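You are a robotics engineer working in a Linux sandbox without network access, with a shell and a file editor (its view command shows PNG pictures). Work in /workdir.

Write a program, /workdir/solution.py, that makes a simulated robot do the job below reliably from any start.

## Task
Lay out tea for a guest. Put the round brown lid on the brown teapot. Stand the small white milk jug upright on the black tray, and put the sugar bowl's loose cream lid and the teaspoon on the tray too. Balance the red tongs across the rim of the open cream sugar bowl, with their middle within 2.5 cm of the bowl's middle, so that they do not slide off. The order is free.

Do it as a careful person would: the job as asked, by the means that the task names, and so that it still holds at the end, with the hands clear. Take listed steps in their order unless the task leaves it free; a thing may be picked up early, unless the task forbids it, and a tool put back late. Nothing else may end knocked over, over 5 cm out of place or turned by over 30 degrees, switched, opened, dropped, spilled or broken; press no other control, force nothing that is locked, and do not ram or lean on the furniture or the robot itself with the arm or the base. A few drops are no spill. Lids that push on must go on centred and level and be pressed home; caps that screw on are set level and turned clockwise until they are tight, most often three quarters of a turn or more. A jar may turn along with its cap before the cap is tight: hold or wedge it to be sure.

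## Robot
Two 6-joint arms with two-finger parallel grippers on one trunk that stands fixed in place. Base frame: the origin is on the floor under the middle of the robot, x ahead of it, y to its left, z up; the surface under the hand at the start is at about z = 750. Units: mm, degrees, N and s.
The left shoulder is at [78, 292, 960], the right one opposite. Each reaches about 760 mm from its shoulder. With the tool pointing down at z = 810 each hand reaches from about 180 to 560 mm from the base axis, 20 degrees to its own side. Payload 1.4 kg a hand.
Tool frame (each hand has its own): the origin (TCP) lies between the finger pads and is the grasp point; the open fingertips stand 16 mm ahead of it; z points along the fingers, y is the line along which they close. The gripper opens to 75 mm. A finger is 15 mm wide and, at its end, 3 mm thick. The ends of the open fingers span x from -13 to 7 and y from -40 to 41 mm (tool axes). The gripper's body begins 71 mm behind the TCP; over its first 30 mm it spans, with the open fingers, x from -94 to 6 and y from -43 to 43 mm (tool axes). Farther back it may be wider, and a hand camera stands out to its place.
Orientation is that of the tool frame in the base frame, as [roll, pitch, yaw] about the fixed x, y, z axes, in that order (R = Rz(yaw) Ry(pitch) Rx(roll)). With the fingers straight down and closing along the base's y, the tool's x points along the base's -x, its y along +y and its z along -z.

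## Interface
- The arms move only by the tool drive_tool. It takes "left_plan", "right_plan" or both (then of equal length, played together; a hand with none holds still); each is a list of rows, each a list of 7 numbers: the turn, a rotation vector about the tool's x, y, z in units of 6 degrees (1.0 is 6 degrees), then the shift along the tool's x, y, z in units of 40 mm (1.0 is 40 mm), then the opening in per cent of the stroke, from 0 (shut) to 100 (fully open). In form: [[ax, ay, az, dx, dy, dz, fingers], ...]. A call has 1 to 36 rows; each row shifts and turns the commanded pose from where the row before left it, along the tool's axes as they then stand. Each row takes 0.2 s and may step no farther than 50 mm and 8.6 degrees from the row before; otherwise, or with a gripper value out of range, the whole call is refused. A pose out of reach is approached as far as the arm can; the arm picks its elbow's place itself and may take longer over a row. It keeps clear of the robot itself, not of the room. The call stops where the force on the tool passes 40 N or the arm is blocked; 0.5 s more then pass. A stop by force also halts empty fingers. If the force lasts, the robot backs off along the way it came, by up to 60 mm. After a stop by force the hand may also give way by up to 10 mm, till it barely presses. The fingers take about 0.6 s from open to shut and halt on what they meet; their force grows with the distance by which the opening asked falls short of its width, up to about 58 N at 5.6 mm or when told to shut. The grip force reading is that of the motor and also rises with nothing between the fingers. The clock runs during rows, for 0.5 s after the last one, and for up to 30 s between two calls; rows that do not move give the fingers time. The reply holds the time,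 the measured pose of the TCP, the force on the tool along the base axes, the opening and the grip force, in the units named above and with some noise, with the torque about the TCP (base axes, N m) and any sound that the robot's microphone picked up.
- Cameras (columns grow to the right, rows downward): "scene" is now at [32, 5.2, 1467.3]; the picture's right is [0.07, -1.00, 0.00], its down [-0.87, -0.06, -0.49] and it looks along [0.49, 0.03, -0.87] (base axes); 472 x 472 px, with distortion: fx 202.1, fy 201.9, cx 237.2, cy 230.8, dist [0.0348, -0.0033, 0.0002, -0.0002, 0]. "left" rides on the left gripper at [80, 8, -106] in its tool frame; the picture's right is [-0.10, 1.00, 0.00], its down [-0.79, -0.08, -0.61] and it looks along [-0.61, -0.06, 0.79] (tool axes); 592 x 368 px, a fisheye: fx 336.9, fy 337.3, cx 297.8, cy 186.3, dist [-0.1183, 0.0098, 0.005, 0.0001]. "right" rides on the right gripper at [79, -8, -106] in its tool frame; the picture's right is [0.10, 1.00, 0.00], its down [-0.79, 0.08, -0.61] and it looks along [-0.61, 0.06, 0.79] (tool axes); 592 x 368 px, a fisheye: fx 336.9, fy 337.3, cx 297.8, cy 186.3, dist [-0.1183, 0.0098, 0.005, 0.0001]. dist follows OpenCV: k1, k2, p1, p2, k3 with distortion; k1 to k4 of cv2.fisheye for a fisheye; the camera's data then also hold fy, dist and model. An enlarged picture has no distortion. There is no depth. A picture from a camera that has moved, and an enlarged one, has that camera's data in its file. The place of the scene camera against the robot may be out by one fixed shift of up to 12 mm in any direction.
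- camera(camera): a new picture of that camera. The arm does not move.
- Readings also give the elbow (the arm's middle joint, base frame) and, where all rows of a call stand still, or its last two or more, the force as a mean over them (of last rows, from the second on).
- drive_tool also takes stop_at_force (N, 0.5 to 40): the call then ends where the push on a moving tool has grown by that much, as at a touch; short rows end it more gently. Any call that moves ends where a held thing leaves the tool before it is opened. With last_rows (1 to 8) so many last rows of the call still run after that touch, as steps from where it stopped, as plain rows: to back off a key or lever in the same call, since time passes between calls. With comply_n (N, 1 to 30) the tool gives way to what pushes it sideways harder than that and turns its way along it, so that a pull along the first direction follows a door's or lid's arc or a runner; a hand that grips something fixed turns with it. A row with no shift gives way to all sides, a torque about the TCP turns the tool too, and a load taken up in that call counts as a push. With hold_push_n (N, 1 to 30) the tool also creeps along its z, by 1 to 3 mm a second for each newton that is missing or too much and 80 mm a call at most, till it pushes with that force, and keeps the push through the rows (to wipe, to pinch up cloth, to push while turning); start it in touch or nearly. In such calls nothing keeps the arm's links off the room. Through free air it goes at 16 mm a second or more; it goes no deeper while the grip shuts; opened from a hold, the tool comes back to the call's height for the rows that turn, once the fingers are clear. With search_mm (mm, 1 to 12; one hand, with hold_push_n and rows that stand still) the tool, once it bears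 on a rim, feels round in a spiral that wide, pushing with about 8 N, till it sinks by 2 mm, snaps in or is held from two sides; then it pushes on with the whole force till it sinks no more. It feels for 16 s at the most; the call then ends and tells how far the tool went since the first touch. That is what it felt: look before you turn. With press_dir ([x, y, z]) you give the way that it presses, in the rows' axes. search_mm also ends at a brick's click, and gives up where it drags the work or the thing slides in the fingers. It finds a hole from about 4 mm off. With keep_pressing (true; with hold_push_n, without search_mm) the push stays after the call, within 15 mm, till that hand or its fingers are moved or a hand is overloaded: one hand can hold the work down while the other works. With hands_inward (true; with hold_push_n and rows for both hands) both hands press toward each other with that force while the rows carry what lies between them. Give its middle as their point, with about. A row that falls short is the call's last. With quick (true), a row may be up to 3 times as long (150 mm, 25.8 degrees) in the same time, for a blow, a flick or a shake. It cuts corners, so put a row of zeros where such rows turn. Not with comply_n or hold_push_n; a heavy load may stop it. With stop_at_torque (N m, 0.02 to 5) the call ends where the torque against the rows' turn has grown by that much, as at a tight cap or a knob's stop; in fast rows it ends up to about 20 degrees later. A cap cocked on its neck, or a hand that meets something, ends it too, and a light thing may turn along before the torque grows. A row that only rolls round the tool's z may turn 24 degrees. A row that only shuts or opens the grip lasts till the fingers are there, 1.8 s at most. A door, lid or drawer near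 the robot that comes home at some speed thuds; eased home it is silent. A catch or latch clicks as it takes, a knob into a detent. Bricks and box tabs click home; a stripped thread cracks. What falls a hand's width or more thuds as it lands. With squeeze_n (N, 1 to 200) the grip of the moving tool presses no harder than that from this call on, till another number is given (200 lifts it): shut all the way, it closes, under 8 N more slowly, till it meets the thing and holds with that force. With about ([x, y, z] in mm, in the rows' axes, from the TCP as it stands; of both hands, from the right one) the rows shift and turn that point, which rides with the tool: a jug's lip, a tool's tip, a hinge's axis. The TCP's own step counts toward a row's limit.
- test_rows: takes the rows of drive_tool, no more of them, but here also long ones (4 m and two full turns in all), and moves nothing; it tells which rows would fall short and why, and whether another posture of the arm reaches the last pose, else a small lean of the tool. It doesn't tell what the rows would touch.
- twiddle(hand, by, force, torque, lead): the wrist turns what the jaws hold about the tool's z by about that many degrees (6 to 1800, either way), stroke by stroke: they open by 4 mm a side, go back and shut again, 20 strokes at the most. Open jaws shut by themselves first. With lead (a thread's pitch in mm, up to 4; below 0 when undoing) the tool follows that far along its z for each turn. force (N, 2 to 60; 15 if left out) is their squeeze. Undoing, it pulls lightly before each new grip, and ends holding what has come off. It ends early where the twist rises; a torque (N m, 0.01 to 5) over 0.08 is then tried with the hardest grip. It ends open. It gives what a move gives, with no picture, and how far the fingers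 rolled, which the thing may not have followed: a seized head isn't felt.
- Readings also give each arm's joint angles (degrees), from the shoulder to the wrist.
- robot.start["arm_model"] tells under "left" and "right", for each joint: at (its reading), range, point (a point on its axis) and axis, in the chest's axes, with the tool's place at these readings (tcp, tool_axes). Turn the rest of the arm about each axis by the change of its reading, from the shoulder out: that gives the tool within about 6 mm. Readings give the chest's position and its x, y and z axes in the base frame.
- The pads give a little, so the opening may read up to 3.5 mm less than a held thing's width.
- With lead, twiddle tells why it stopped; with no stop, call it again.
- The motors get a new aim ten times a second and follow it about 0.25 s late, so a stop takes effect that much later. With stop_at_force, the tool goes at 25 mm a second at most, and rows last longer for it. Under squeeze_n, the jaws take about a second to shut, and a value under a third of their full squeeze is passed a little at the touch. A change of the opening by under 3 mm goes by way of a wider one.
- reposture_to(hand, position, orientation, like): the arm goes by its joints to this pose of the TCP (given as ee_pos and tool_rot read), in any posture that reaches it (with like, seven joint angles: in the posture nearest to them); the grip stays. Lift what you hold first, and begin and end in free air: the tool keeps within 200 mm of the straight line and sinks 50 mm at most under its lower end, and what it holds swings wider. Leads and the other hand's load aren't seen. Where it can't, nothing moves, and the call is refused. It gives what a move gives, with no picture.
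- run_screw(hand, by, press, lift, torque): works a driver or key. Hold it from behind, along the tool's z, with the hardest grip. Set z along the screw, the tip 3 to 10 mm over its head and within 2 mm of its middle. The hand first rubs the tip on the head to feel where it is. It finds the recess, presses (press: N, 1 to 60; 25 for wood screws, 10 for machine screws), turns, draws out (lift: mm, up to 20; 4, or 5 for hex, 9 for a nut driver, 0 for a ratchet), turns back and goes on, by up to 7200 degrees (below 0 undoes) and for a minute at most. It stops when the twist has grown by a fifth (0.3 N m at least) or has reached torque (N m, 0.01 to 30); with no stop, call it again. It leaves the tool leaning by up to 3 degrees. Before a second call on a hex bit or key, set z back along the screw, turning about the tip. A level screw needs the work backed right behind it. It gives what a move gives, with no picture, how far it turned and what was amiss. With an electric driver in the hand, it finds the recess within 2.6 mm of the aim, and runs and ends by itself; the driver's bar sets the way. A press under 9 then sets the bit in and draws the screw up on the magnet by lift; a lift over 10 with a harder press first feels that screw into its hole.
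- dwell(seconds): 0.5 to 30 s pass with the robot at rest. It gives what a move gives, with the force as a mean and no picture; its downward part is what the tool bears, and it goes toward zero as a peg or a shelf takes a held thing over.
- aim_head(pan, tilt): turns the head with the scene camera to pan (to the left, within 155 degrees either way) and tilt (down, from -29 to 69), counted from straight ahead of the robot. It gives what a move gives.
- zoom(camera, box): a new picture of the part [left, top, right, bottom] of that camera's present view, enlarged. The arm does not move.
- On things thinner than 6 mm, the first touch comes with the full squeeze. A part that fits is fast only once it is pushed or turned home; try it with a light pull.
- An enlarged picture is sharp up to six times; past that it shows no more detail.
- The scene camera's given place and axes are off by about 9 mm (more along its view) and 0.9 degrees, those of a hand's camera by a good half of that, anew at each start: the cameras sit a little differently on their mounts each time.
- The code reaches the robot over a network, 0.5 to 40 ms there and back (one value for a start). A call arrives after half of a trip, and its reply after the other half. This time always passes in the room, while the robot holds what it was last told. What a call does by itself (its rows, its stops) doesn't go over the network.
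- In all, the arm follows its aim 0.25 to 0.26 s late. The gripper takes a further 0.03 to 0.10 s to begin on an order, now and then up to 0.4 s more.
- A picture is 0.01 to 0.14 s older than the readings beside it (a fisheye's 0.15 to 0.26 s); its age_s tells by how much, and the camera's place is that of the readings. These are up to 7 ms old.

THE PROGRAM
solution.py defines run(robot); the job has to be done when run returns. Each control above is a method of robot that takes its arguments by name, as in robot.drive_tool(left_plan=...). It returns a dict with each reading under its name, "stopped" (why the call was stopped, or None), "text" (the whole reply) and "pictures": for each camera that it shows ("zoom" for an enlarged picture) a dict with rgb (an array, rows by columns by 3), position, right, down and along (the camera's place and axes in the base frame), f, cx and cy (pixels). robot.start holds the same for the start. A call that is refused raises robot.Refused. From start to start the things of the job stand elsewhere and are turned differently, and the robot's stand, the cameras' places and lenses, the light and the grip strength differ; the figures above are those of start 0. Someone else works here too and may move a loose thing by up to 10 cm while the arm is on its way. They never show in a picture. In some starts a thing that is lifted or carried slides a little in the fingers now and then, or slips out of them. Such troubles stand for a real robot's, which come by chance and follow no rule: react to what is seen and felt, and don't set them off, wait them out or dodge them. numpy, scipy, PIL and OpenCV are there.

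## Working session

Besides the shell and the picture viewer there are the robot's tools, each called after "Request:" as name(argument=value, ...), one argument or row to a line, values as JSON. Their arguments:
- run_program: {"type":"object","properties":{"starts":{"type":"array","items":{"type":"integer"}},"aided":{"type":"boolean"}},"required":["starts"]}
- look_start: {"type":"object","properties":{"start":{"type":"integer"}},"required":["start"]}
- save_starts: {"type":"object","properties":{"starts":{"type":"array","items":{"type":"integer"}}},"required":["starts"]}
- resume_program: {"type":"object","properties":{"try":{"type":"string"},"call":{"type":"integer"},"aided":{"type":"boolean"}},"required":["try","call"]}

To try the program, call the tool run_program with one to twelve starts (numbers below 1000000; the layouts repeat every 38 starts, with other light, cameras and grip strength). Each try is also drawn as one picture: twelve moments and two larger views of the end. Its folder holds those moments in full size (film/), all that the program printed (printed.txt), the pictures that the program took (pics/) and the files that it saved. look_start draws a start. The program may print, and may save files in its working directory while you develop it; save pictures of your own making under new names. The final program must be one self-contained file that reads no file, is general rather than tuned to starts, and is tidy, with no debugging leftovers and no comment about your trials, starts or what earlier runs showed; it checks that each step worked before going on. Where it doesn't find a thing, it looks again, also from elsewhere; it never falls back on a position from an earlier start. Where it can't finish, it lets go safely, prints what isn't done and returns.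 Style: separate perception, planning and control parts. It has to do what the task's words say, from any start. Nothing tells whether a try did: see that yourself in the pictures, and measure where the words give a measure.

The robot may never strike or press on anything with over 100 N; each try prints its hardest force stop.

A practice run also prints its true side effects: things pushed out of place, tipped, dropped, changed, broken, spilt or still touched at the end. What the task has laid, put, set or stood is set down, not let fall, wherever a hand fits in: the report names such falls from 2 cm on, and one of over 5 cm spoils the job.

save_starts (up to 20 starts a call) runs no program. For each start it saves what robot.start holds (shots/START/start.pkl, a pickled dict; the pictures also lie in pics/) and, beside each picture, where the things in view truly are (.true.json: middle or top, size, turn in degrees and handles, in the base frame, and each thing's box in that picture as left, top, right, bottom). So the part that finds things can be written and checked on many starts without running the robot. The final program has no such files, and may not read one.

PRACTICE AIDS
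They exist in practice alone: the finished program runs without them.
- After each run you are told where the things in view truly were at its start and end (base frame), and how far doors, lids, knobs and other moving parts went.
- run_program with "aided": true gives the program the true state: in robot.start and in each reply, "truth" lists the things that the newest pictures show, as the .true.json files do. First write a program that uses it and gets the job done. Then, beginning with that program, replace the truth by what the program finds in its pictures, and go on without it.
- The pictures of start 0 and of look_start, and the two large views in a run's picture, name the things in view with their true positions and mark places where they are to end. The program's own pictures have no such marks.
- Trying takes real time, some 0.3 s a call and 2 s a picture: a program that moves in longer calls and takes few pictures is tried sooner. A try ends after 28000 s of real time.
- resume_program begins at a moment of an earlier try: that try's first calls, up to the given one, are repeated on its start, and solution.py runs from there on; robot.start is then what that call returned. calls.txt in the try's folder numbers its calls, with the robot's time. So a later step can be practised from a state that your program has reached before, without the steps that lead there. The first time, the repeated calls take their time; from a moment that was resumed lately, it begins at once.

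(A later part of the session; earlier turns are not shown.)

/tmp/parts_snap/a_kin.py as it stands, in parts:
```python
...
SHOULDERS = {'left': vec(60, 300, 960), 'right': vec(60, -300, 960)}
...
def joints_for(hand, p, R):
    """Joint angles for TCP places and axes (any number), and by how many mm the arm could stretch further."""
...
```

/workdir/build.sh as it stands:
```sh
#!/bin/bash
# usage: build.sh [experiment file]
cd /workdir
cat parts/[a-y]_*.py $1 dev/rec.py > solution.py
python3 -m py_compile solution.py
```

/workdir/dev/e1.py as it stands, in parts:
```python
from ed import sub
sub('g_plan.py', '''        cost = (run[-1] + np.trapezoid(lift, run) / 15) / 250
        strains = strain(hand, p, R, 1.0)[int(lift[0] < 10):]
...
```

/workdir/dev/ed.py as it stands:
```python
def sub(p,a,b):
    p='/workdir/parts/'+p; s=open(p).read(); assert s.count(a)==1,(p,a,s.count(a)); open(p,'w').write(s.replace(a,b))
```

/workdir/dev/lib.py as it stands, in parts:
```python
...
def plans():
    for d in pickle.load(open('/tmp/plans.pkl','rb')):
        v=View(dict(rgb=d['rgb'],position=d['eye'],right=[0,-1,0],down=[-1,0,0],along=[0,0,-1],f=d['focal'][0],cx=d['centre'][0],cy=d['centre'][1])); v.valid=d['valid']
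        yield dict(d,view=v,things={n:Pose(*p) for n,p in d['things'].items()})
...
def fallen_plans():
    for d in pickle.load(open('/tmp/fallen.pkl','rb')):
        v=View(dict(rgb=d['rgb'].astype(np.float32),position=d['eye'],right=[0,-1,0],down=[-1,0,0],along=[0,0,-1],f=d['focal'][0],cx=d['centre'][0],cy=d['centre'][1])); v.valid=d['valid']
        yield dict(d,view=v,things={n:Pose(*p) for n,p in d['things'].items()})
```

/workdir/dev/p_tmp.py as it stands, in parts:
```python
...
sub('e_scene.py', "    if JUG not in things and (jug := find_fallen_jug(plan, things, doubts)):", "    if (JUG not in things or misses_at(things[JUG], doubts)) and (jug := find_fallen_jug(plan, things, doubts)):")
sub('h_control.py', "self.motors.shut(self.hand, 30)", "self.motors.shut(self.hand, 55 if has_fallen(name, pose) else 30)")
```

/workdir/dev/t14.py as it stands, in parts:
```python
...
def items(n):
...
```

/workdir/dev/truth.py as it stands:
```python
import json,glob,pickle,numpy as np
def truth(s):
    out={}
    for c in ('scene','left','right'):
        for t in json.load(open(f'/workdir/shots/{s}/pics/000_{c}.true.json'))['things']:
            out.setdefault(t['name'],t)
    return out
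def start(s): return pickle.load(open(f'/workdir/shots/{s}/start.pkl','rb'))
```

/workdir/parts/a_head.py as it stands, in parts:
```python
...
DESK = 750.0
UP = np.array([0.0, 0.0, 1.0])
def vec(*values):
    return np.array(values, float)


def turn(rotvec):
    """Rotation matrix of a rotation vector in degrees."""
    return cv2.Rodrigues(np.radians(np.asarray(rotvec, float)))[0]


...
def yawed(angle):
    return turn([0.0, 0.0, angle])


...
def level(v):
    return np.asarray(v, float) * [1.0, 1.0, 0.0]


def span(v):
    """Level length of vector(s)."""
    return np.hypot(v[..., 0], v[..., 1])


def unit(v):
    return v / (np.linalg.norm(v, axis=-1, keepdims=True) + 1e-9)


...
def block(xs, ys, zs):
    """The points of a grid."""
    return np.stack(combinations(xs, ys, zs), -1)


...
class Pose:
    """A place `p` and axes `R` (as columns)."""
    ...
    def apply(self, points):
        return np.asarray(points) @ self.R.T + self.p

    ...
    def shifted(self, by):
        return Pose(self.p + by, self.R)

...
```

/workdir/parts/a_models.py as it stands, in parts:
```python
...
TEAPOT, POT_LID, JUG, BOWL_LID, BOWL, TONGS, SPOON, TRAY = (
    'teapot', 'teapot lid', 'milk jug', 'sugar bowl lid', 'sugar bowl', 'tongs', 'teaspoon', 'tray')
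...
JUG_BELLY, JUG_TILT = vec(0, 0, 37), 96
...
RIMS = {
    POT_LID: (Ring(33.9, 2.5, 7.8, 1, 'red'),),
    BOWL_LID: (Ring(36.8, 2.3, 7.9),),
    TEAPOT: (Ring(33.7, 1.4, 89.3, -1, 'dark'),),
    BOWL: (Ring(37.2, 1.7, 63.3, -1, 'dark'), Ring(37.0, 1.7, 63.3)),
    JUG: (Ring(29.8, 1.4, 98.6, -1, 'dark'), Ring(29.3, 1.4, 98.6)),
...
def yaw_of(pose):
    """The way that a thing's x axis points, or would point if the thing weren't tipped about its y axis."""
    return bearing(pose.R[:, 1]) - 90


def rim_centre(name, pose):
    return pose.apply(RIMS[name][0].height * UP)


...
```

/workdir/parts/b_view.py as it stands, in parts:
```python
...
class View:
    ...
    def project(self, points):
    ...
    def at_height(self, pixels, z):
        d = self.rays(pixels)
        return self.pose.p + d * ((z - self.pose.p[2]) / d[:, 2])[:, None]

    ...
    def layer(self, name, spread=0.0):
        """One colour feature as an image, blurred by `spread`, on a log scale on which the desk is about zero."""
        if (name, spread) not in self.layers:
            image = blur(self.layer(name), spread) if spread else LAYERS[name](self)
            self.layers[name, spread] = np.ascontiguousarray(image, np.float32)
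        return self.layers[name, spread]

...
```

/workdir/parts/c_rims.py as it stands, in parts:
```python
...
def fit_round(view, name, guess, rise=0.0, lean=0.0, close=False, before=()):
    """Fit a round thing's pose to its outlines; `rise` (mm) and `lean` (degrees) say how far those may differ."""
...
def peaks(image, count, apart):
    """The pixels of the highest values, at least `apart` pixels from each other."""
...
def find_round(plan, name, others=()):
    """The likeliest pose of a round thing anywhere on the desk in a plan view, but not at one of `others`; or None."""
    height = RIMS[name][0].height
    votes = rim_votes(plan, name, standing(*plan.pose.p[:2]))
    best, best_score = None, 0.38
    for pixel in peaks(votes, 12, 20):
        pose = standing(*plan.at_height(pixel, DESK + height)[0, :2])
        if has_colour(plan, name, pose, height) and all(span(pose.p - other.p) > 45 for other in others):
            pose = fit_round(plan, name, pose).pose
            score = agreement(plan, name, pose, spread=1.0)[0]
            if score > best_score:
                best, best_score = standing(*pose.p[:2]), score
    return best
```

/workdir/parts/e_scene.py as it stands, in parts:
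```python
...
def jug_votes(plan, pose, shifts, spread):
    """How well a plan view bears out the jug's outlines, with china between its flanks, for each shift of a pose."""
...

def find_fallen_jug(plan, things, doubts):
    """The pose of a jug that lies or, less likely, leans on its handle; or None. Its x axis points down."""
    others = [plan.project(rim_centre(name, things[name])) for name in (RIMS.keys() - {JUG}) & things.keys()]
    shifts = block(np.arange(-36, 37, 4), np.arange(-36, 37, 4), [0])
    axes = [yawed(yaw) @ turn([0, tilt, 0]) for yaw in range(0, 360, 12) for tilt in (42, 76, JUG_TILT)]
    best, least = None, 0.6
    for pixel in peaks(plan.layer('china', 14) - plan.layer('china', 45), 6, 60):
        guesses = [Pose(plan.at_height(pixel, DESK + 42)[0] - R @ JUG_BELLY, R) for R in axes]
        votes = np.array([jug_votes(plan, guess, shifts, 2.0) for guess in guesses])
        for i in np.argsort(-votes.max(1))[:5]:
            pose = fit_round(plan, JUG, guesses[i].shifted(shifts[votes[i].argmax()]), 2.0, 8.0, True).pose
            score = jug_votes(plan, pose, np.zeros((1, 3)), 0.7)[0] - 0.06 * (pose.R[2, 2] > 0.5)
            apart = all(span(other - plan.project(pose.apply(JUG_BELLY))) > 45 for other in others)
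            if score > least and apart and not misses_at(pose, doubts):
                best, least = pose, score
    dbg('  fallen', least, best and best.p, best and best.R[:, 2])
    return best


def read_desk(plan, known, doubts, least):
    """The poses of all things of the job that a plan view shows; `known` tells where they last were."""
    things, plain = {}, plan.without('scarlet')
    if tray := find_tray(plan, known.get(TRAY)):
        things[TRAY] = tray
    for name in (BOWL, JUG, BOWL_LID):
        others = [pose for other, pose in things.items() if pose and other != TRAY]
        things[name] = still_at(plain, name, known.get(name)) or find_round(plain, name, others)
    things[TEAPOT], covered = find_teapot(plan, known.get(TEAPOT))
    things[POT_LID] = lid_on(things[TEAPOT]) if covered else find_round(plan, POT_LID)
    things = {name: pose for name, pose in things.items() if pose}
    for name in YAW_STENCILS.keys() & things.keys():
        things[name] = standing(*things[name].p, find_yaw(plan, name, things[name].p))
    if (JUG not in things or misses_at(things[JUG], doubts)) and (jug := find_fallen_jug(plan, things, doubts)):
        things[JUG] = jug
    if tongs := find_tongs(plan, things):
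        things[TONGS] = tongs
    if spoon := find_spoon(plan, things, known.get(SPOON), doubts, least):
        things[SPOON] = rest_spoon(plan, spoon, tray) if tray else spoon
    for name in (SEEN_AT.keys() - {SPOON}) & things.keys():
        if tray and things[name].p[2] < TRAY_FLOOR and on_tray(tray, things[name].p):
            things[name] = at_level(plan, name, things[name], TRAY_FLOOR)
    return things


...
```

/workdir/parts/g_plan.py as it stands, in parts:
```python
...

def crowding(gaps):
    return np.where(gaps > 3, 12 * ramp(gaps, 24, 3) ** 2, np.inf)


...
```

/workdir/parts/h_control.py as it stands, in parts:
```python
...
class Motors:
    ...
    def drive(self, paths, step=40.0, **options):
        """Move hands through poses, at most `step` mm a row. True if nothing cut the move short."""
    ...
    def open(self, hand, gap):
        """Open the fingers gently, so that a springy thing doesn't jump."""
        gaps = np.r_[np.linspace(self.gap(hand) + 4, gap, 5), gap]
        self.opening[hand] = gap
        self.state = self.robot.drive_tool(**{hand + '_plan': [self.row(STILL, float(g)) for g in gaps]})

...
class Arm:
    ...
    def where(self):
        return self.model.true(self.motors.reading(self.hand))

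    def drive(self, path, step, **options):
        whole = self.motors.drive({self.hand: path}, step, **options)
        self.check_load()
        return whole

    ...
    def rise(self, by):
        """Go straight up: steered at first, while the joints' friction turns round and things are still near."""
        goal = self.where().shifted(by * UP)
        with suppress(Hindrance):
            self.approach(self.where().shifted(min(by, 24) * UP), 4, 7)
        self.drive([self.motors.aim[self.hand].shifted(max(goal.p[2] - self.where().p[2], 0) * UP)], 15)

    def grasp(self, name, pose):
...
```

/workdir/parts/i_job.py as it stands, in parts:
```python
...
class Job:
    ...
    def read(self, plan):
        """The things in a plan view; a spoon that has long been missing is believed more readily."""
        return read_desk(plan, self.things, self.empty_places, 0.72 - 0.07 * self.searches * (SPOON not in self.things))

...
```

View /workdir/v/a.png

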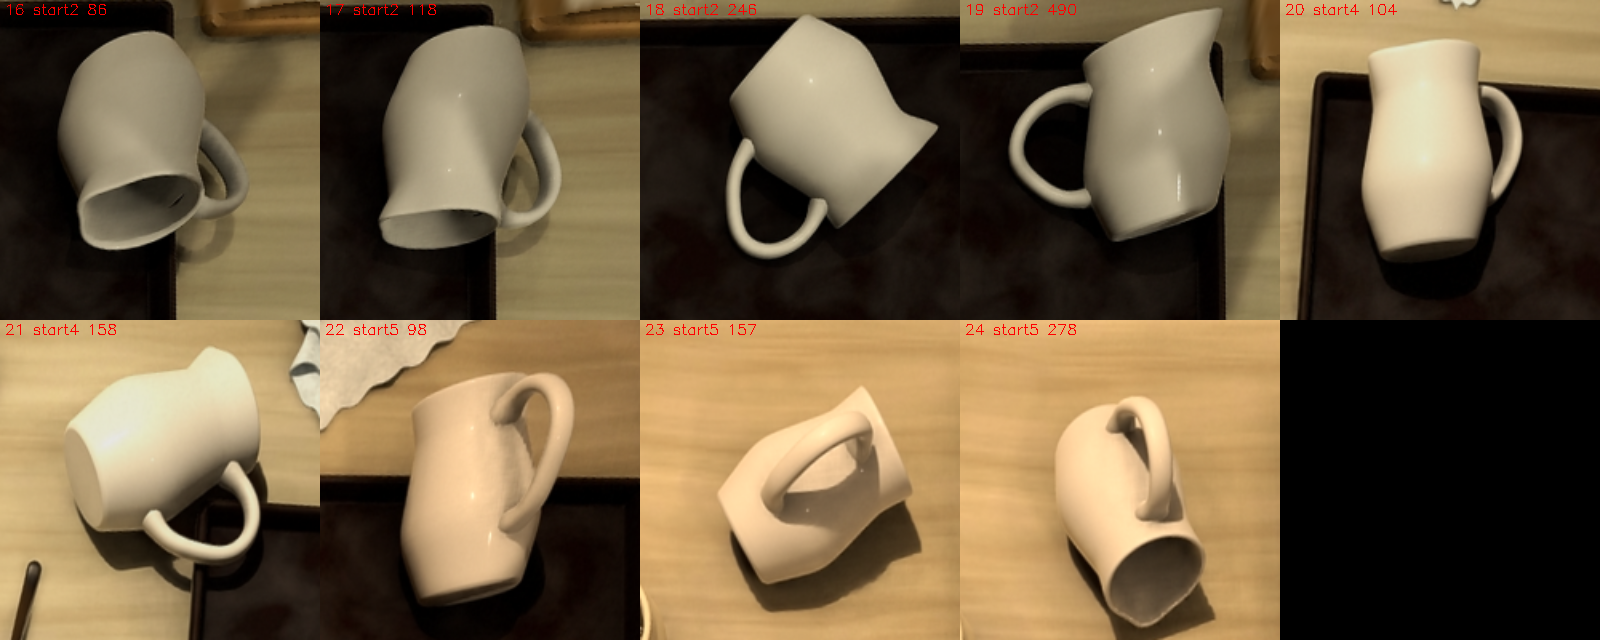

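```bash
cd /workdir/dev; cat > t103.py <<'EOF'
from lib import *
import lib
for k,d in enumerate(fallen_plans()):
    if k<16 or k%2!=int(sys.argv[1]): continue
    v=d['view']; c=vec(*d['t']['centre'])
    T={n:p for n,p in d['things'].items() if n!=JUG}
    others = [v.project(rim_centre(name, T[name])) for name in (RIMS.keys() - {JUG}) & T.keys()]
    shifts = block(np.arange(-36, 37, 4), np.arange(-36, 37, 4), [0])
    axes = [yawed(yaw) @ turn([0, tilt, 0]) for yaw in range(0, 360, 12) for tilt in (42, 76, JUG_TILT)]
    res=[]
    for n,pixel in enumerate(peaks(v.layer('china', 14) - v.layer('china', 45), 6, 60)):
        guesses = [Pose(v.at_height(pixel, DESK + 42)[0] - R @ JUG_BELLY, R) for R in axes]
        votes = np.array([jug_votes(v, guess, shifts, 2.0) for guess in guesses])
        for i in np.argsort(-votes.max(1))[:5]:
            pose = fit_round(v, JUG, guesses[i].shifted(shifts[votes[i].argmax()]), 2.0, 8.0, True).pose
            score = jug_votes(v, pose, np.zeros((1, 3)), 0.7)[0] - 0.06 * (pose.R[2, 2] > 0.5)
            apart = all(span(other - v.project(pose.apply(JUG_BELLY))) > 45 for other in others)
            res.append((round(score,2),n,apart,int(span(pose.apply(JUG_BELLY)-c)),int(np.degrees(np.arccos(pose.R[2,2]))),int(yaw_of(pose))))
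    res.sort(reverse=True)
    print(k,d['t']['tilt'],res[:4], 'near', [r for r in res if r[3]<45][:2])
EOF
(python3 t103.py 0 & python3 t103.py 1; wait) | sed 's/np.float64//g; s/np.True_/T/g' | sort -n
```

```text
16 76 [((0.79), 2, True, 28, 75, -183), ((0.77), 2, True, 28, 76, -184), ((0.64), 3, False, 482, 40, -196), ((0.63), 2, True, 29, 91, -172)] near [((0.79), 2, True, 28, 75, -183), ((0.77), 2, True, 28, 76, -184)]
17 96 [((0.77), 3, True, 29, 94, -185), ((0.77), 0, True, 28, 94, -185), ((0.73), 3, True, 28, 95, -187), ((0.73), 0, True, 28, 96, -187)] near [((0.77), 3, True, 29, 94, -185), ((0.77), 0, True, 28, 94, -185)]
18 96 [((0.74), 0, True, 21, 92, -135), ((0.68), 0, True, 24, 66, -158), ((0.67), 0, True, 27, 71, -149), ((0.61), 4, False, 350, 38, -150)] near [((0.74), 0, True, 21, 92, -135), ((0.68), 0, True, 24, 66, -158)]
19 76 [((0.57), 4, False, 421, 40, -200), ((0.57), 1, True, 17, 91, 4), ((0.55), 1, True, 14, 75, 12), ((0.54), 4, False, 439, 39, -148)] near [((0.57), 1, True, 17, 91, 4), ((0.55), 1, True, 14, 75, 12)]
20 76 [((0.78), 3, True, 19, 92, 2), ((0.78), 1, True, 19, 92, 2), ((0.77), 3, True, 21, 83, 2), ((0.74), 1, True, 11, 70, 6)] near [((0.78), 3, True, 19, 92, 2), ((0.78), 1, True, 19, 92, 2)]
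21 95 [((0.66), 1, False, 153, 40, -156), ((0.63), 1, False, 139, 39, -200), ((0.54), 0, True, 13, 97, -58), ((0.51), 0, True, 13, 43, -106)] near [((0.54), 0, True, 13, 97, -58), ((0.51), 0, True, 13, 43, -106)]
22 71 [((0.65), 2, True, 4, 93, -6), ((0.63), 2, True, 6, 91, 0), ((0.63), 0, False, 356, 40, -199), ((0.61), 2, True, 8, 80, 2)] near [((0.65), 2, True, 4, 93, -6), ((0.63), 2, True, 6, 91, 0)]
23 76 [((0.79), 2, True, 4, 72, -64), ((0.76), 2, True, 3, 99, -49), ((0.68), 2, True, 5, 49, -81), ((0.65), 2, True, 8, 39, -94)] near [((0.79), 2, True, 4, 72, -64), ((0.76), 2, True, 3, 99, -49)]
24 76 [((0.74), 0, True, 0, 76, -162), ((0.74), 0, True, 0, 75, -160), ((0.68), 0, True, 14, 91, -158), ((0.66), 1, False, 169, 41, -197)] near [((0.74), 0, True, 0, 76, -162), ((0.74), 0, True, 0, 75, -160)]
```

```bash
cd /workdir/dev; cat t101.py; cat > t104.py <<'EOF'
from lib import *
import lib, inspect
src=open('/workdir/parts/e_scene.py').read()
src=src[src.index('def find_fallen_jug'):src.index('def read_desk')].replace('None, 0.6','None, 0.3').replace('(RIMS.keys() - {JUG})','RIMS.keys()')
exec(src, lib.__dict__)
n=0
for k,d in enumerate(plans()):
    if k%14!=int(sys.argv[1]): continue
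    v=d['view']; sc=[]; lib.dbg=lambda *a: sc.append(a[1:]) if a[0]=='  fallen' else 0
    T=lib.read_desk(v,d['things'],[],0.72)
    if JUG not in T: continue
    g=lib.find_fallen_jug(v,T,[])
    if g: print(k, round(sc[-1][0],2), g.apply(JUG_BELLY).round(), int(np.degrees(np.arccos(g.R[2,2]))), 'to jug', int(span(g.apply(JUG_BELLY)-T[JUG].p)), flush=True)
    n+=1
    if n>=12: break
EOF
(python3 t104.py 0 & python3 t104.py 7; wait) | sort -k2 -n
```

```text
"""false alarms: plan views with an upright jug, the jug masked out"""
from lib import *
import lib
for k,d in enumerate(plans()):
    if k%8!=int(sys.argv[1]) or k>100: continue
    v=d['view']; T=d['things']
    if JUG not in T: continue
    sc=[]; lib.dbg=lambda *a: sc.append(a[1]) if a[0]=='  fallen' else 0
    g=find_fallen_jug(v,{n:p for n,p in T.items() if n!=JUG},[]); 
    print(k,np.round(sc,2),g and g.apply(JUG_BELLY).round(),g and round(np.degrees(np.arccos(g.R[2,2]))),'jug at',T[JUG].p.round())
0 0.39 [ 156. -416.  790.] 96 to jug 707
42 0.39 [276.  85. 789.] 71 to jug 327
56 0.39 [ 525. -224.  794.] 77 to jug 208
28 0.43 [271.  94. 794.] 96 to jug 279
70 0.44 [672. -84. 794.] 76 to jug 89
7 0.54 [ 428. -307.  788.] 99 to jug 5
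14 0.56 [297. 130. 822.] 101 to jug 296
21 0.56 [ 329. -441.  791.] 100 to jug 4
35 0.58 [ 531. -275.  798.] 96 to jug 0
63 0.59 [ 321. -390.  791.] 100 to jug 4
49 0.7 [ 419. -343.  792.] 98 to jug 5
```

```bash
cd /workdir/runs; tot=0; for d in 02[5-9]_* 03* 04[0-3]*; do [ -f $d/dbg.txt ] || continue; a=$(grep -c " survey " $d/dbg.txt); b=$(grep " survey " $d/dbg.txt | grep -vc "milk jug"); tot=$((tot+a)); [ $b -gt 0 ] && echo $d $a $b; done; echo total $tot
```

```text
037_start15 12 4
041_start240 8 5
043_start406 8 4
total 648
```

```bash
cd /workdir/dev; python3 - <<'EOF'
from ed import sub
sub('e_scene.py', "best, least = None, 0.6\n", "best, least = None, 0.52\n")
EOF
cd ..; ./build.sh dev/e37.py
```

```text
(no output)
```

Request:
run_program(
  starts=[4,5,6,7],
  aided=true,
)

```text
start 4: the program ran to its end; ended at 558 s after 564 calls; force stops 0; side effects: none; picture: runs/046_start4/film.png
truly, at the start (base frame, mm): teapot lid middle [543.0, 207.0, 770.0], turned -59.0 degrees; teapot middle [584.0, 436.0, 797.0], turned -60.0 degrees; milk jug middle [558.0, -10.0, 800.0], turned 0.0 degrees; tea tray top [377.0, -231.0, 755.0], turned -92.0 degrees; sugar bowl lid middle [579.0, 92.0, 768.0], turned -21.0 degrees; teaspoon middle [397.0, 38.0, 757.0], turned 168.0 degrees; tongs middle [384.0, 453.0, 765.0], turned -90.0 degrees; sugar bowl middle [327.0, 227.0, 782.0], turned -96.0 degrees; leather tray middle [377.0, -231.0, 761.0], turned -92.0 degrees; top desk drawer middle [459.0, 130.0, 613.0], slid to 0.0 (shut 0.0, open 360.0)
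truly, at the end (base frame, mm): teapot lid middle [543.0, 207.0, 770.0], turned -59.0 degrees; teapot middle [584.0, 436.0, 797.0], turned -60.0 degrees; milk jug middle [393.0, -308.0, 805.0], turned 171.0 degrees; tea tray top [377.0, -231.0, 755.0], turned -92.0 degrees; sugar bowl lid middle [579.0, 92.0, 768.0], turned -21.0 degrees; teaspoon middle [400.0, 37.0, 757.0], turned 169.0 degrees; tongs middle [384.0, 453.0, 765.0], turned -90.0 degrees; sugar bowl middle [327.0, 227.0, 782.0], turned -96.0 degrees; leather tray middle [377.0, -231.0, 761.0], turned -92.0 degrees; tea bag middle [547.0, -460.0, 760.0]
truly, parts that move: top desk drawer slides from 0 (shut) to 360 (open) mm: 0 at the start, 0 to 0 on the way, 0 at the end; kettle lid turns from 0 (shut) to 80 (open) degrees: 0 at the start, 0 to 0 on the way, 0 at the end; kettle switch turns from 0 (shut) to 14 (open) degrees: 0 at the start, 0 to 0 on the way, 0 at the end; kettle lid button slides from 0 (shut) to 3 (open) mm: -0 at the start, -0 to -0 on the way, -0 at the end; desk light switch rocker turns from -7 (shut) to 7 (open) degrees: 7 at the start, 7 to 7 on the way, 7 at the end; middle desk drawer slides from 0 (shut) to 360 (open) mm: 0 at the start, 0 to 0 on the way, 0 at the end
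cycle 0 (array([612.,   5., 787.]), -3, 0)
  -> True 1
cycle 1 (array([ 445., -184.,  798.]), -85, 101)
  -> True 2
cycle 2 (array([ 291., -259.,  804.]), 71, 96)
  -> True 1
cycle 3 (array([ 354., -308.,  792.]), -183, 0)
  -> True 1
Not done: the lid is not on the teapot; the sugar bowl's lid is not on the tray; the teaspoon is not on the tray; the tongs are not across the sugar bowl.

start 5: the program ran to its end; ended at 405 s after 396 calls; force stops 0; side effects: milk jug tipped; picture: runs/046_start5/film.png
truly, at the start (base frame, mm): teapot lid middle [541.0, 201.0, 770.0], turned 142.0 degrees; teapot middle [666.0, 439.0, 797.0], turned 172.0 degrees; milk jug middle [499.0, -25.0, 800.0], turned -100.0 degrees; tea tray top [410.0, -270.0, 755.0], turned -90.0 degrees; sugar bowl lid middle [624.0, 41.0, 768.0], turned -13.0 degrees; teaspoon middle [295.0, -35.0, 757.0], turned -133.0 degrees; tongs middle [389.0, 434.0, 765.0], turned -90.0 degrees; sugar bowl middle [337.0, 131.0, 782.0], turned 69.0 degrees; leather tray middle [410.0, -270.0, 761.0], turned -90.0 degrees; top desk drawer middle [459.0, 80.0, 613.0], slid to 0.0 (shut 0.0, open 360.0)
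truly, at the end (base frame, mm): teapot lid middle [541.0, 201.0, 770.0], turned 142.0 degrees; teapot middle [666.0, 439.0, 797.0], turned 172.0 degrees; milk jug middle [611.0, -81.0, 779.0], turned -160.0 degrees; tea tray top [410.0, -270.0, 755.0], turned -90.0 degrees; sugar bowl lid middle [624.0, 41.0, 768.0], turned -13.0 degrees; teaspoon middle [293.0, -34.0, 757.0], turned -131.0 degrees; tongs middle [389.0, 434.0, 765.0], turned -90.0 degrees; sugar bowl middle [336.0, 133.0, 782.0], turned 68.0 degrees; leather tray middle [410.0, -270.0, 761.0], turned -90.0 degrees; tea bag middle [547.0, -510.0, 760.0]
truly, parts that move: top desk drawer slides from 0 (shut) to 360 (open) mm: 0 at the start, 0 to 0 on the way, 0 at the end; kettle lid turns from 0 (shut) to 80 (open) degrees: 0 at the start, 0 to 0 on the way, 0 at the end; kettle switch turns from 0 (shut) to 14 (open) degrees: 0 at the start, 0 to 0 on the way, 0 at the end; desk light switch rocker turns from -7 (shut) to 7 (open) degrees: 7 at the start, 7 to 7 on the way, 7 at the end; kettle lid button slides from 0 (shut) to 3 (open) mm: -0 at the start, -0 to -0 on the way, -0 at the end; middle desk drawer slides from 0 (shut) to 360 (open) mm: 0 at the start, 0 to 0 on the way, 0 at the end
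cycle 0 (array([ 482., -315.,  791.]), 0, 91)
  -> True 2
cycle 1 (array([386.,  33., 788.]), -149, 92)
  -> True 1
cycle 2 (array([615., -69., 797.]), -61, 97)
  -> False 1
Not done: the lid is not on the teapot; the sugar bowl's lid is not on the tray; the teaspoon is not on the tray; the milk jug is not on the tray; the tongs are not across the sugar bowl.

start 6: the program ran to its end; ended at 731 s after 695 calls; force stops 0; side effects: milk jug tipped; picture: runs/046_start6/film.png
truly, at the start (base frame, mm): teapot lid middle [548.0, 118.0, 770.0], turned 101.0 degrees; teapot middle [603.0, 380.0, 797.0], turned -94.0 degrees; milk jug middle [558.0, -60.0, 800.0], turned 0.0 degrees; tea tray top [340.0, -292.0, 755.0], turned 94.0 degrees; sugar bowl lid middle [661.0, 59.0, 768.0], turned -21.0 degrees; teaspoon middle [451.0, 78.0, 757.0], turned -68.0 degrees; tongs middle [471.0, 301.0, 765.0], turned -90.0 degrees; sugar bowl middle [313.0, 125.0, 782.0], turned 150.0 degrees; leather tray middle [340.0, -292.0, 761.0], turned 94.0 degrees; top desk drawer middle [459.0, 80.0, 613.0], slid to 0.0 (shut 0.0, open 360.0)
truly, at the end (base frame, mm): teapot lid middle [548.0, 118.0, 770.0], turned 101.0 degrees; teapot middle [603.0, 380.0, 797.0], turned -94.0 degrees; milk jug middle [363.0, 1.0, 805.0], turned 41.0 degrees; tea tray top [341.0, -292.0, 755.0], turned 94.0 degrees; sugar bowl lid middle [661.0, 59.0, 768.0], turned -21.0 degrees; teaspoon middle [451.0, 78.0, 757.0], turned -68.0 degrees; tongs middle [471.0, 301.0, 765.0], turned -90.0 degrees; sugar bowl middle [313.0, 125.0, 782.0], turned 150.0 degrees; leather tray middle [341.0, -292.0, 761.0], turned 94.0 degrees; tea bag middle [547.0, -510.0, 760.0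]
truly, parts that move: top desk drawer slides from 0 (shut) to 360 (open) mm: 0 at the start, 0 to 0 on the way, 0 at the end; kettle lid turns from 0 (shut) to 80 (open) degrees: 0 at the start, 0 to 0 on the way, 0 at the end; kettle switch turns from 0 (shut) to 14 (open) degrees: 0 at the start, 0 to 0 on the way, 0 at the end; kettle lid button slides from 0 (shut) to 3 (open) mm: -0 at the start, -0 to -0 on the way, -0 at the end; desk light switch rocker turns from -7 (shut) to 7 (open) degrees: 7 at the start, 7 to 7 on the way, 7 at the end; middle desk drawer slides from 0 (shut) to 360 (open) mm: 0 at the start, 0 to 0 on the way, 0 at the end
cycle 0 (array([ 403., -235.,  797.]), -34, 86)
  -> True 1
cycle 1 (array([ 391., -382.,  796.]), 68, 77)
Moving the milk jug: the fingers have lost their hold.
  -> True 2
cycle 2 (array([ 407., -353.,  802.]), -97, 100)
  -> True 2
cycle 3 (array([463., -48., 793.]), 36, 97)
Moving the milk jug: the hand camera does not find the milk jug.
Moving the milk jug: the hand camera does not find the milk jug.
  -> False 4
Not done: the lid is not on the teapot; the sugar bowl's lid is not on the tray; the teaspoon is not on the tray; the milk jug is not on the tray; the tongs are not across the sugar bowl.

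start 7: the program ran to its end; ended at 492 s after 488 calls; force stops 1, the hardest at 40 N; side effects: none; picture: runs/046_start7/film.png
truly, at the start (base frame, mm): teapot lid middle [502.0, 160.0, 770.0], turned -60.0 degrees; teapot middle [590.0, 328.0, 797.0], turned -176.0 degrees; milk jug middle [586.0, -112.0, 800.0], turned 93.0 degrees; tea tray top [350.0, -253.0, 755.0], turned -82.0 degrees; sugar bowl lid middle [623.0, 120.0, 768.0], turned 124.0 degrees; teaspoon middle [314.0, -35.0, 757.0], turned -2.0 degrees; tongs middle [343.0, 251.0, 765.0], turned -90.0 degrees; sugar bowl middle [292.0, 64.0, 782.0], turned 113.0 degrees; leather tray middle [350.0, -253.0, 761.0], turned -82.0 degrees
truly, at the end (base frame, mm): teapot lid middle [502.0, 160.0, 770.0], turned -60.0 degrees; teapot middle [590.0, 328.0, 797.0], turned -176.0 degrees; milk jug middle [363.0, -349.0, 805.0], turned -108.0 degrees; tea tray top [350.0, -253.0, 755.0], turned -82.0 degrees; sugar bowl lid middle [623.0, 120.0, 768.0], turned 124.0 degrees; teaspoon middle [314.0, -35.0, 757.0], turned -2.0 degrees; tongs middle [343.0, 251.0, 765.0], turned -90.0 degrees; sugar bowl middle [292.0, 64.0, 782.0], turned 113.0 degrees; leather tray middle [350.0, -253.0, 761.0], turned -82.0 degrees; tea bag middle [547.0, -560.0, 760.0]
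truly, parts that move: top desk drawer slides from 0 (shut) to 360 (open) mm: 0 at the start, 0 to 0 on the way, 0 at the end; kettle lid button slides from 0 (shut) to 3 (open) mm: -0 at the start, -0 to -0 on the way, -0 at the end; kettle lid turns from 0 (shut) to 80 (open) degrees: 0 at the start, 0 to 0 on the way, 0 at the end; kettle switch turns from 0 (shut) to 14 (open) degrees: 0 at the start, 0 to 0 on the way, 0 at the end; desk light switch rocker turns from -7 (shut) to 7 (open) degrees: 7 at the start, 7 to 7 on the way, 7 at the end; middle desk drawer slides from 0 (shut) to 360 (open) mm: 0 at the start, 0 to 0 on the way, 0 at the end
cycle 0 (array([ 576., -135.,  787.]), 90, 0)
  -> True 1
cycle 1 (array([ 396., -196.,  792.]), 21, 0)
  -> True 1
cycle 2 (array([ 351., -334.,  792.]), -6, 0)
  -> True 1
cycle 3 (array([ 354., -261.,  800.]), -194, 89)
  -> True 2
Not done: the lid is not on the teapot; the sugar bowl's lid is not on the tray; the teaspoon is not on the tray; the tongs are not across the sugar bowl.
```

```bash
cd /workdir; grep -v nudge runs/046_start7/dbg.txt | cut -c1-220 | grep -B14 -A8 "stop:"; echo =====; grep -v nudge runs/046_start6/dbg.txt | cut -c1-200 | grep -v "^[0-9]* [0-9.]*   \(spoon\|tongs\)" | tail -32
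```

```text
21 18.1 mount [-6.27 -2.36  6.81]
31 33.0 mount [-4.13  0.98  4.12]
31 33.0 calib {'left': 10, 'right': 11} [-15.55 -16.01   9.45  -0.04   0.1    0.08] [ 0.25 -0.42  0.44  1.52 -0.53  1.82  0.24  0.1   0.5  -0.05 -0.04  0.  ] [-1.27 -0.32  1.07  2.2   0.95 -0.42  0.22  0.12  0.52 -0.31 -
40 33.0   tongs 0.86
40 33.0   spoon 1.03
40 33.0 survey 8 21 {'tray': [339.1, -257.3, 750.0, 97.9], 'sugar bowl': [283.2, 63.0, 750.0, 0.0], 'milk jug': [576.1, -134.6, 750.0, 90.0], 'sugar bowl lid': [614.5, 115.6, 750.0, 0.0], 'teapot': [581.9, 324.3, 750.0, 
40 33.0 TOPPLE [535.58 -15.14 750.  ] 42 22.57
46 50.0   locate milk jug 0.71 [8.8  2.88 0.91] [ 0.   -0.01]
46 50.0 topple failed the right hand does not reach that far
48 53.9       stop: stopped in row 3 (right hand): the force on the tool passed its limit at 40 N (the readings are from after the stop); the commanded pose is now the measured one
59 59.4   tongs 0.86
59 59.4   spoon 1.18
59 59.4 survey 8 20 {'tray': [339.1, -257.3, 750.0, 97.9], 'sugar bowl': [283.1, 62.9, 750.0, 0.0], 'milk jug': [576.1, -134.6, 750.0, 90.0], 'sugar bowl lid': [614.6, 115.6, 750.0, 0.0], 'teapot': [581.9, 324.4, 750.0, 
59 59.4 MOVE milk jug right 3.49 True 30.0 [ 574.2  -139.26  836.66] [ 350.07 -336.58  755.  ]
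63 73.3   locate milk jug 0.8 [ 2.05  2.69 -3.73] [ 0.   -0.02]
69 77.6   locate milk jug 0.76 [ 0.54 -0.95  1.73] [-0.   -0.01]
75 82.1 pad at [ 0.5  -0.51 11.12] 748.0
76 83.4 gap 61.0
=====
609        TRUE milk jug [470. -36. 813.  89.] 132.0 
610        TRUE milk jug [469. -37. 816.  89.] 130.0 
611        TRUE milk jug [470. -36. 821.  89.] 131.0 
613        TRUE milk jug [474. -34. 831.  88.] 136.0 
614        TRUE milk jug [474. -34. 833.  88.] 137.0 
616 633.1   held 0.15 [-0.38 -0.   10.23] tilt [0. 0. 0.]
616 633.1 carry 4.76 [341.6   31.87 790.87] 6.22
617        TRUE milk jug [360.   5. 838.  83.] 64.0 
619 640.8   held 0.13 [-0.38 -0.   10.23] tilt [0. 0. 0.]
620        TRUE milk jug [360.   6. 834.  83.] 64.0 
621        TRUE milk jug [361.   6. 831.  83.] 64.0 
622        TRUE milk jug [361.   6. 828.  83.] 64.0 
623        TRUE milk jug [360.   6. 823.  83.] 64.0 
624        TRUE milk jug [360.   6. 821.  83.] 64.0 
625        TRUE milk jug [360.   6. 816.  83.] 64.0 
626        TRUE milk jug [360.   6. 812.  83.] 65.0 
627        TRUE milk jug [360.   6. 808.  83.] 64.0 
628        TRUE milk jug [360.   6. 806.  83.] 64.0 
631 650.4   touch 6.46
633        TRUE milk jug [363.   1. 805.  88.] 41.0 
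648 660.9   fallen 0.71 [326.93  28.38 799.26] [ 0.67 -0.71 -0.2 ]
648 660.9 survey 8 20 {'tray': [341.8, -297.6, 750.0, 94.5], 'sugar bowl': [312.9, 119.8, 750.0, 0.0], 'sugar bowl lid': [661.6, 53.6, 750.0, 0.0], 'teapot': [605.7, 372.8, 750.0, -96.0], 'teapot lid'
648 660.9 MOVE milk jug right 11.81 False 25.0 [382.33 -30.22 792.7 ] [542.47 -42.68 790.87]
654 682.8   locate fallen 0.32 [-7.91 -1.85  1.02] [ 0.65 -0.73 -0.2 ]
654 682.8 SETBACK the hand camera does not find the milk jug
671 695.1   fallen 0.63 [384.39 -42.81 812.5 ] [-0.59  0.8  -0.1 ]
671 695.1 survey 8 19 {'tray': [341.8, -297.6, 750.0, 94.5], 'sugar bowl': [312.9, 119.8, 750.0, 0.0], 'sugar bowl lid': [661.6, 53.5, 750.0, 0.0], 'teapot': [605.7, 372.7, 750.0, -96.0], 'teapot lid'
671 695.1 MOVE milk jug right 13.17 False 5.0 [338.5   18.67 814.46] [501.68 -24.16 790.87]
677 717.3   locate fallen 0.33 [ 11.49  -7.77 -13.04] [-0.62  0.76 -0.19]
677 717.3 SETBACK the hand camera does not find the milk jug
695 730.2   fallen 0.52 None None
695 730.2 survey 7 19 {'tray': [341.8, -297.6, 750.0, 94.5], 'sugar bowl': [312.9, 119.8, 750.0, 0.0], 'sugar bowl lid': [661.6, 53.5, 750.0, 0.0], 'teapot': [605.7, 372.7, 750.0, -96.0], 'teapot lid'
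```

```bash
cd /workdir; cat parts/a_kin.py parts/a_models.py
```

```text
# ---- The arms: joints are base, shoulder, elbow, wrist pitch, wrist side and roll ----

SHOULDERS = {'left': vec(60, 300, 960), 'right': vec(60, -300, 960)}
SHOULDER_OUT, UPPER_ARM, FOREARM, WRIST_LINK = 20.0, 264.0, vec(245, 60), 74.0
WRIST_TO_TCP = vec(44, 0, 166.3)


def joints_for(hand, p, R):
    """Joint angles for TCP places and axes (any number), and by how many mm the arm could stretch further."""
    wrist = p - R @ WRIST_TO_TCP - SHOULDERS[hand]
    base = bearing(wrist)
    out, z = heading(base), R[..., 2]
    pitch = np.arctan2((z * out).sum(-1), -z[..., 2])
    side = np.arcsin(np.clip((z * heading(base + 90)).sum(-1), -1, 1))
    ahead = np.cos(pitch)[..., None] * out + np.sin(pitch)[..., None] * UP
    roll = np.arctan2(-(R[..., 1] * ahead).sum(-1), -(R[..., 0] * ahead).sum(-1))
    r, h = span(wrist) - SHOULDER_OUT - WRIST_LINK * np.sin(pitch), wrist[..., 2] + WRIST_LINK * np.cos(pitch)
    a, b, d = UPPER_ARM, np.hypot(*FOREARM), np.hypot(r, h)
    bend = np.arccos(np.clip((d * d - a * a - b * b) / (2 * a * b), -1, 1))
    shoulder = np.arctan2(r, h) - np.arctan2(b * np.sin(bend), a + b * np.cos(bend))
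    elbow = bend + np.arctan2(FOREARM[1], FOREARM[0])
    angles = [np.radians(base), shoulder, elbow, np.pi - pitch - shoulder - elbow, side, roll]
    return np.degrees(np.stack(angles, -1)), a + b - d


def pose_at(hand, joints):
    """The TCP's pose at the given joint angles."""
    base, shoulder, elbow, wrist, side, roll = joints
    slants = np.radians(np.cumsum([90, shoulder - 90, elbow, -90, 90 + wrist]))
    lengths = vec(SHOULDER_OUT, UPPER_ARM, *FOREARM, WRIST_LINK)
    R = pointing(base, 180 - shoulder - elbow - wrist) @ turn([-side, 0, 0]) @ turn([0, 0, -roll])
    return Pose(SHOULDERS[hand] + lengths @ np.sin(slants) * heading(base) + lengths @ np.cos(slants) * UP
                + R @ WRIST_TO_TCP, R)


# ======================================================================================
# Models of the things and of the gripper
# ======================================================================================

TEAPOT, POT_LID, JUG, BOWL_LID, BOWL, TONGS, SPOON, TRAY = (
    'teapot', 'teapot lid', 'milk jug', 'sugar bowl lid', 'sugar bowl', 'tongs', 'teaspoon', 'tray')
LIDS = (POT_LID, BOWL_LID)
TRAY_HALF = vec(161, 112)
TRAY_FLOOR, TRAY_RIM = DESK + 5, DESK + 22
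TONGS_MIDDLE = vec(1, 4, 0)
# How high the teapot bears its lid, and the sugar bowl the tongs.
POT_LID_SEAT, TONGS_SEAT = 84.0, 59.0
# The middle of the jug's belly, which is as far from its foot as from its side, and the tilt at which the jug lies.
JUG_BELLY, JUG_TILT = vec(0, 0, 37), 96


@dataclass(frozen=True)
class Ring:
    """The outer (side 1) or inner (side -1) outline of a ring-shaped bead; `layer` is higher inside it."""
    radius: float
    tube: float
    height: float
    side: int = 1
    layer: str = 'light'


RIMS = {
    POT_LID: (Ring(33.9, 2.5, 7.8, 1, 'red'),),
    BOWL_LID: (Ring(36.8, 2.3, 7.9),),
    TEAPOT: (Ring(33.7, 1.4, 89.3, -1, 'dark'),),
    BOWL: (Ring(37.2, 1.7, 63.3, -1, 'dark'), Ring(37.0, 1.7, 63.3)),
    JUG: (Ring(29.8, 1.4, 98.6, -1, 'dark'), Ring(29.3, 1.4, 98.6)),
}
# The lids' knobs, the teapot lid's skirt and the jug's foot.
BEADS = {
    POT_LID: (Ring(3.3, 6.0, 34.0), Ring(29.6, 1.0, 0.3)),
    BOWL_LID: (Ring(3.8, 5.7, 30.3),),
    JUG: (Ring(28.0, 3.0, 3.0),),
}
# Heights and radii of each round thing's flank.
FLANKS = {
    POT_LID: ((10.5, 13, 16, 18.5, 20), (34.6, 29.7, 23.4, 15, 7)),
    BOWL_LID: ((10, 12, 14, 16, 17), (38, 32, 24, 15, 7)),
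    TEAPOT: ((5, 15, 27, 39, 51, 63, 73, 81, 85), (41.9, 48.3, 55.1, 58.3, 58.3, 55.4, 52, 47.3, 42.5)),
    BOWL: ((8, 18, 28, 38, 48, 59), (35, 41.2, 44.4, 43.9, 41.4, 39.3)),
    JUG: ((8, 20, 32, 44, 56, 68, 80, 94), (31.5, 35, 37.5, 36.8, 34.2, 31.3, 29.6, 30)),
}


def lies_flat(pose):
    return pose.R[2, 2] > 0.997


def has_fallen(name, pose):
    return name == JUG and pose.R[2, 2] < 0.9


def yaw_of(pose):
    """The way that a thing's x axis points, or would point if the thing weren't tipped about its y axis."""
    return bearing(pose.R[:, 1]) - 90


def rim_centre(name, pose):
    return pose.apply(RIMS[name][0].height * UP)


def lid_on(teapot):
    return standing(*teapot.apply(POT_LID_SEAT * UP))


def on_tray(tray, points, margin=0.0):
    return bool(np.all(np.abs(tray.local(points)[..., :2]) < TRAY_HALF - 4 - margin))


def support_of(name, z):
    """The thing that bears another whose foot is at height z; None for the desk or the tray."""
    return {POT_LID: TEAPOT, TONGS: BOWL}.get(name) if z > DESK + 30 else None


# ---- Room taken up by the things ----

def post(radius, top):
    return (0, 0, 0, 0, radius, top)


# Each thing as upright solids: the ends (x, y) of a stroke, its radius and its top, in the thing's frame.
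SHAPES = {
    TEAPOT: [post(59, 68), post(53, 81), post(47, 89), post(37, 94), (55, 0, 98, 0, 8, 89), (-55, 0, -101, 0, 11, 95)],
    POT_LID: [post(36.5, 12), post(26, 19), post(10, 40)],
    BOWL_LID: [post(39.5, 12), post(26, 16), post(10, 36)],
    JUG: [post(37.5, 55), post(33, 72), post(31, 100), (36, 0, 71, 0, 7, 89), (-28, 0, -33, 0, 7, 100)],
    BOWL: [post(44.5, 50), post(40, 65)],
    TONGS: [(-86, 0, 77, 22, 8, 30), (-86, 0, 77, -22, 8, 30)],
    SPOON: [(-66, 0, 25, 0, 5, 13), (38, 0, 56, 0, 14, 14)],
    TRAY: [(-158, y, 158, y, 3, 22) for y in (-109, 109)] + [(x, -109, x, 109, 3, 22) for x in (-158, 158)],
}
JUG_HANDLE_AND_SPOUT = slice(3, 5)
ROBOT_BASE = np.array([(65, -460, 65, 460, 100, 905)], float)
# The desk top, and all the room over it in which a loose thing might stand.
DESK_TOP, ANYWHERE = (vec((400, 0, 400, 0, 900, DESK + top)) for top in (0, 85))


def solids_of(name, pose, parts=slice(None)):
    if has_fallen(name, pose):
        foot, mouth = pose.apply(vec((0, 0, 35), (0, 0, 65)))
        return vec((*foot[:2], *mouth[:2], 55, max(foot[2], mouth[2]) + 42))
    shape = np.array(SHAPES[name], float)[parts]
    ends = [pose.apply(np.c_[shape[:, i:i + 2], 0 * shape[:, 0]])[:, :2] for i in (0, 2)]
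    return np.c_[ends[0], ends[1], shape[:, 4], shape[:, 5] + pose.p[2]]


def obstacles(things, *left_out):
    solids = [solids_of(name, pose) for name, pose in things.items() if name not in left_out]
    return np.concatenate([ROBOT_BASE] + solids)


def beside_and_above(points, solids):
    """Level distance and height of points (..., n, 3) from each solid, as two (..., n, solids) arrays."""
    points, solids = points.astype(np.float32)[..., None], solids.astype(np.float32)
    x, y = points[..., 0, :] - solids[:, 0], points[..., 1, :] - solids[:, 1]
    dx, dy = solids[:, 2] - solids[:, 0], solids[:, 3] - solids[:, 1]
    share = np.clip((x * dx + y * dy) / (dx * dx + dy * dy + 1e-6), 0, 1)
    return np.sqrt((x - share * dx) ** 2 + (y - share * dy) ** 2) - solids[:, 4], points[..., 2, :] - solids[:, 5]


def clearance(points, solids):
    return np.maximum(*beside_and_above(points, solids)).min((-1, -2))


def underside(name):
    """Points round the lower outline of a thing, in its own frame."""
    points = []
    for x0, y0, x1, y1, radius, _ in SHAPES[name]:
        stroke = line((x0, y0, 0), (x1, y1, 0), 1 + int(np.hypot(x1 - x0, y1 - y0) / 18))
        points.append((stroke[:, None] + radius * ROUND[::6 if len(stroke) == 1 else 18]).reshape(-1, 3))
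    return np.concatenate(points)


# The spoon's lower outline from the end of its handle to the tip of its bowl.
SPOON_KEEL = np.r_[line((-68, 0, 0), (18, 0, 8), 29), line((21, 0, 7), (45, 0, 0), 9), line((48, 0, 0), (66, 0, 6), 7)]


def spoon_at_rest(pose, tray, balance):
    """How the spoon lies on desk, tray and the tray's rim, if its weight acts at x = `balance`."""
    inward = (TRAY_HALF - np.abs(tray.local(pose.apply(SPOON_KEEL))[:, :2])).min(1)
    lift = np.select([inward > 6, inward > 0], [TRAY_FLOOR, TRAY_RIM], DESK) - SPOON_KEEL[:, 2]
    x = SPOON_KEEL[:, 0]
    back, front = x < balance, x > balance
    slopes = (lift[front] - lift[back, None]) / (x[front] - x[back, None])
    heights = lift[back, None] + slopes * (balance - x[back, None])
    slope = slopes.flat[heights.argmax()]
    R = yawed(bearing(pose.R[:, 0])) @ turn([0, -np.degrees(np.arctan(slope)), 0])
    return Pose(vec(*pose.p[:2], heights.max() - slope * balance), R)


# ---- The gripper, in tool axes ----

FULL_GAP = 75.0
PAD = vec(0, 0, 10)
FINGER_APEXES = np.array([(5.7, -39.3, 16.0), (5.7, 39.3, 16.0)])
# Sections of a finger: z, least and greatest x, and thickness.
FINGER = vec((16, -6, 6.5, 3), (0, -21, 6.5, 7.5), (-20, -40, 6.5, 13), (-40, -68, 6.5, 19), (-62, -94, 7, 26))


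def finger_points(gap, sign):
    """Points along the edges of one finger, in tool axes."""
    z = np.r_[16:-63:-6.0]
    low, high, thick = (np.interp(-z, -FINGER[:, 0], FINGER[:, i]) for i in (1, 2, 3))
    return np.concatenate([np.c_[x, sign * (gap / 2 + y + 0 * z), z] for x in (low, high) for y in (0, thick)])


def hand_points(gap):
    """Points on the fingers, the gripper's body and its camera, in tool axes."""
    fingers = np.r_[finger_points(gap, -1)[::2], finger_points(gap, 1)[::2]]
    return np.r_[fingers, block(np.linspace(-94, 6, 5), np.linspace(-45, 45, 5), [-70]),
                 block([-94, -44, 6], [-45, 45], [-100]), block([-76, -12], [-32, 32], [-135, -170]),
                 block([70, 88, 106], [-22, 0, 22], [-92, -128]), block([25, 48], [-15, 15], [-104])]
```

```bash
cd /workdir/dev; python3 - <<'EOF'
from ed import sub
sub('g_plan.py', '''def crowding(gaps):''', '''def drawn_in(hand, pose):
    """The pose, brought nearer to the shoulder if the arm would have to stretch fully for it."""
    lack = max(4 - joints_for(hand, pose.p, pose.R)[1], 0)
    return pose.shifted(lack * unit(level(SHOULDERS[hand] - pose.p)))


def crowding(gaps):''')
sub('h_control.py', '''        self.drive([self.motors.aim[self.hand].shifted(max(goal.p[2] - self.where().p[2], 0) * UP)], 15)
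''', '''        rest = max(goal.p[2] - self.where().p[2], 0)
        self.drive([drawn_in(self.hand, self.motors.aim[self.hand].shifted(rest * UP))], 15)
''')
EOF
cd ..; cp -r parts parts_bak_4; ./build.sh; cat dev/sum.py
```

```text
"""one line per run: final truth checks"""
import sys,glob,pickle,numpy as np,re
for d in sorted(glob.glob('/workdir/runs/%s_*'%sys.argv[1])):
    t=open(d+'/dbg.txt').read()
    f=lambda pat:' '.join(re.findall(pat,t))
    print(d[14:],'| lid',f(r'lid above (\S+)'),'| touch',f(r'touch (\S+)'),'| check',f(r'check lid (\S+ \S+)'),'| minloc',min(re.findall(r'locate [a-z ]+ ([\d.]+)',t) or ['']),'| spoon',f(r'  spoon (\S+)'),'|',f(r'(?m)^(\d+) \S+ (?:SETBACK|      stop)'))
```

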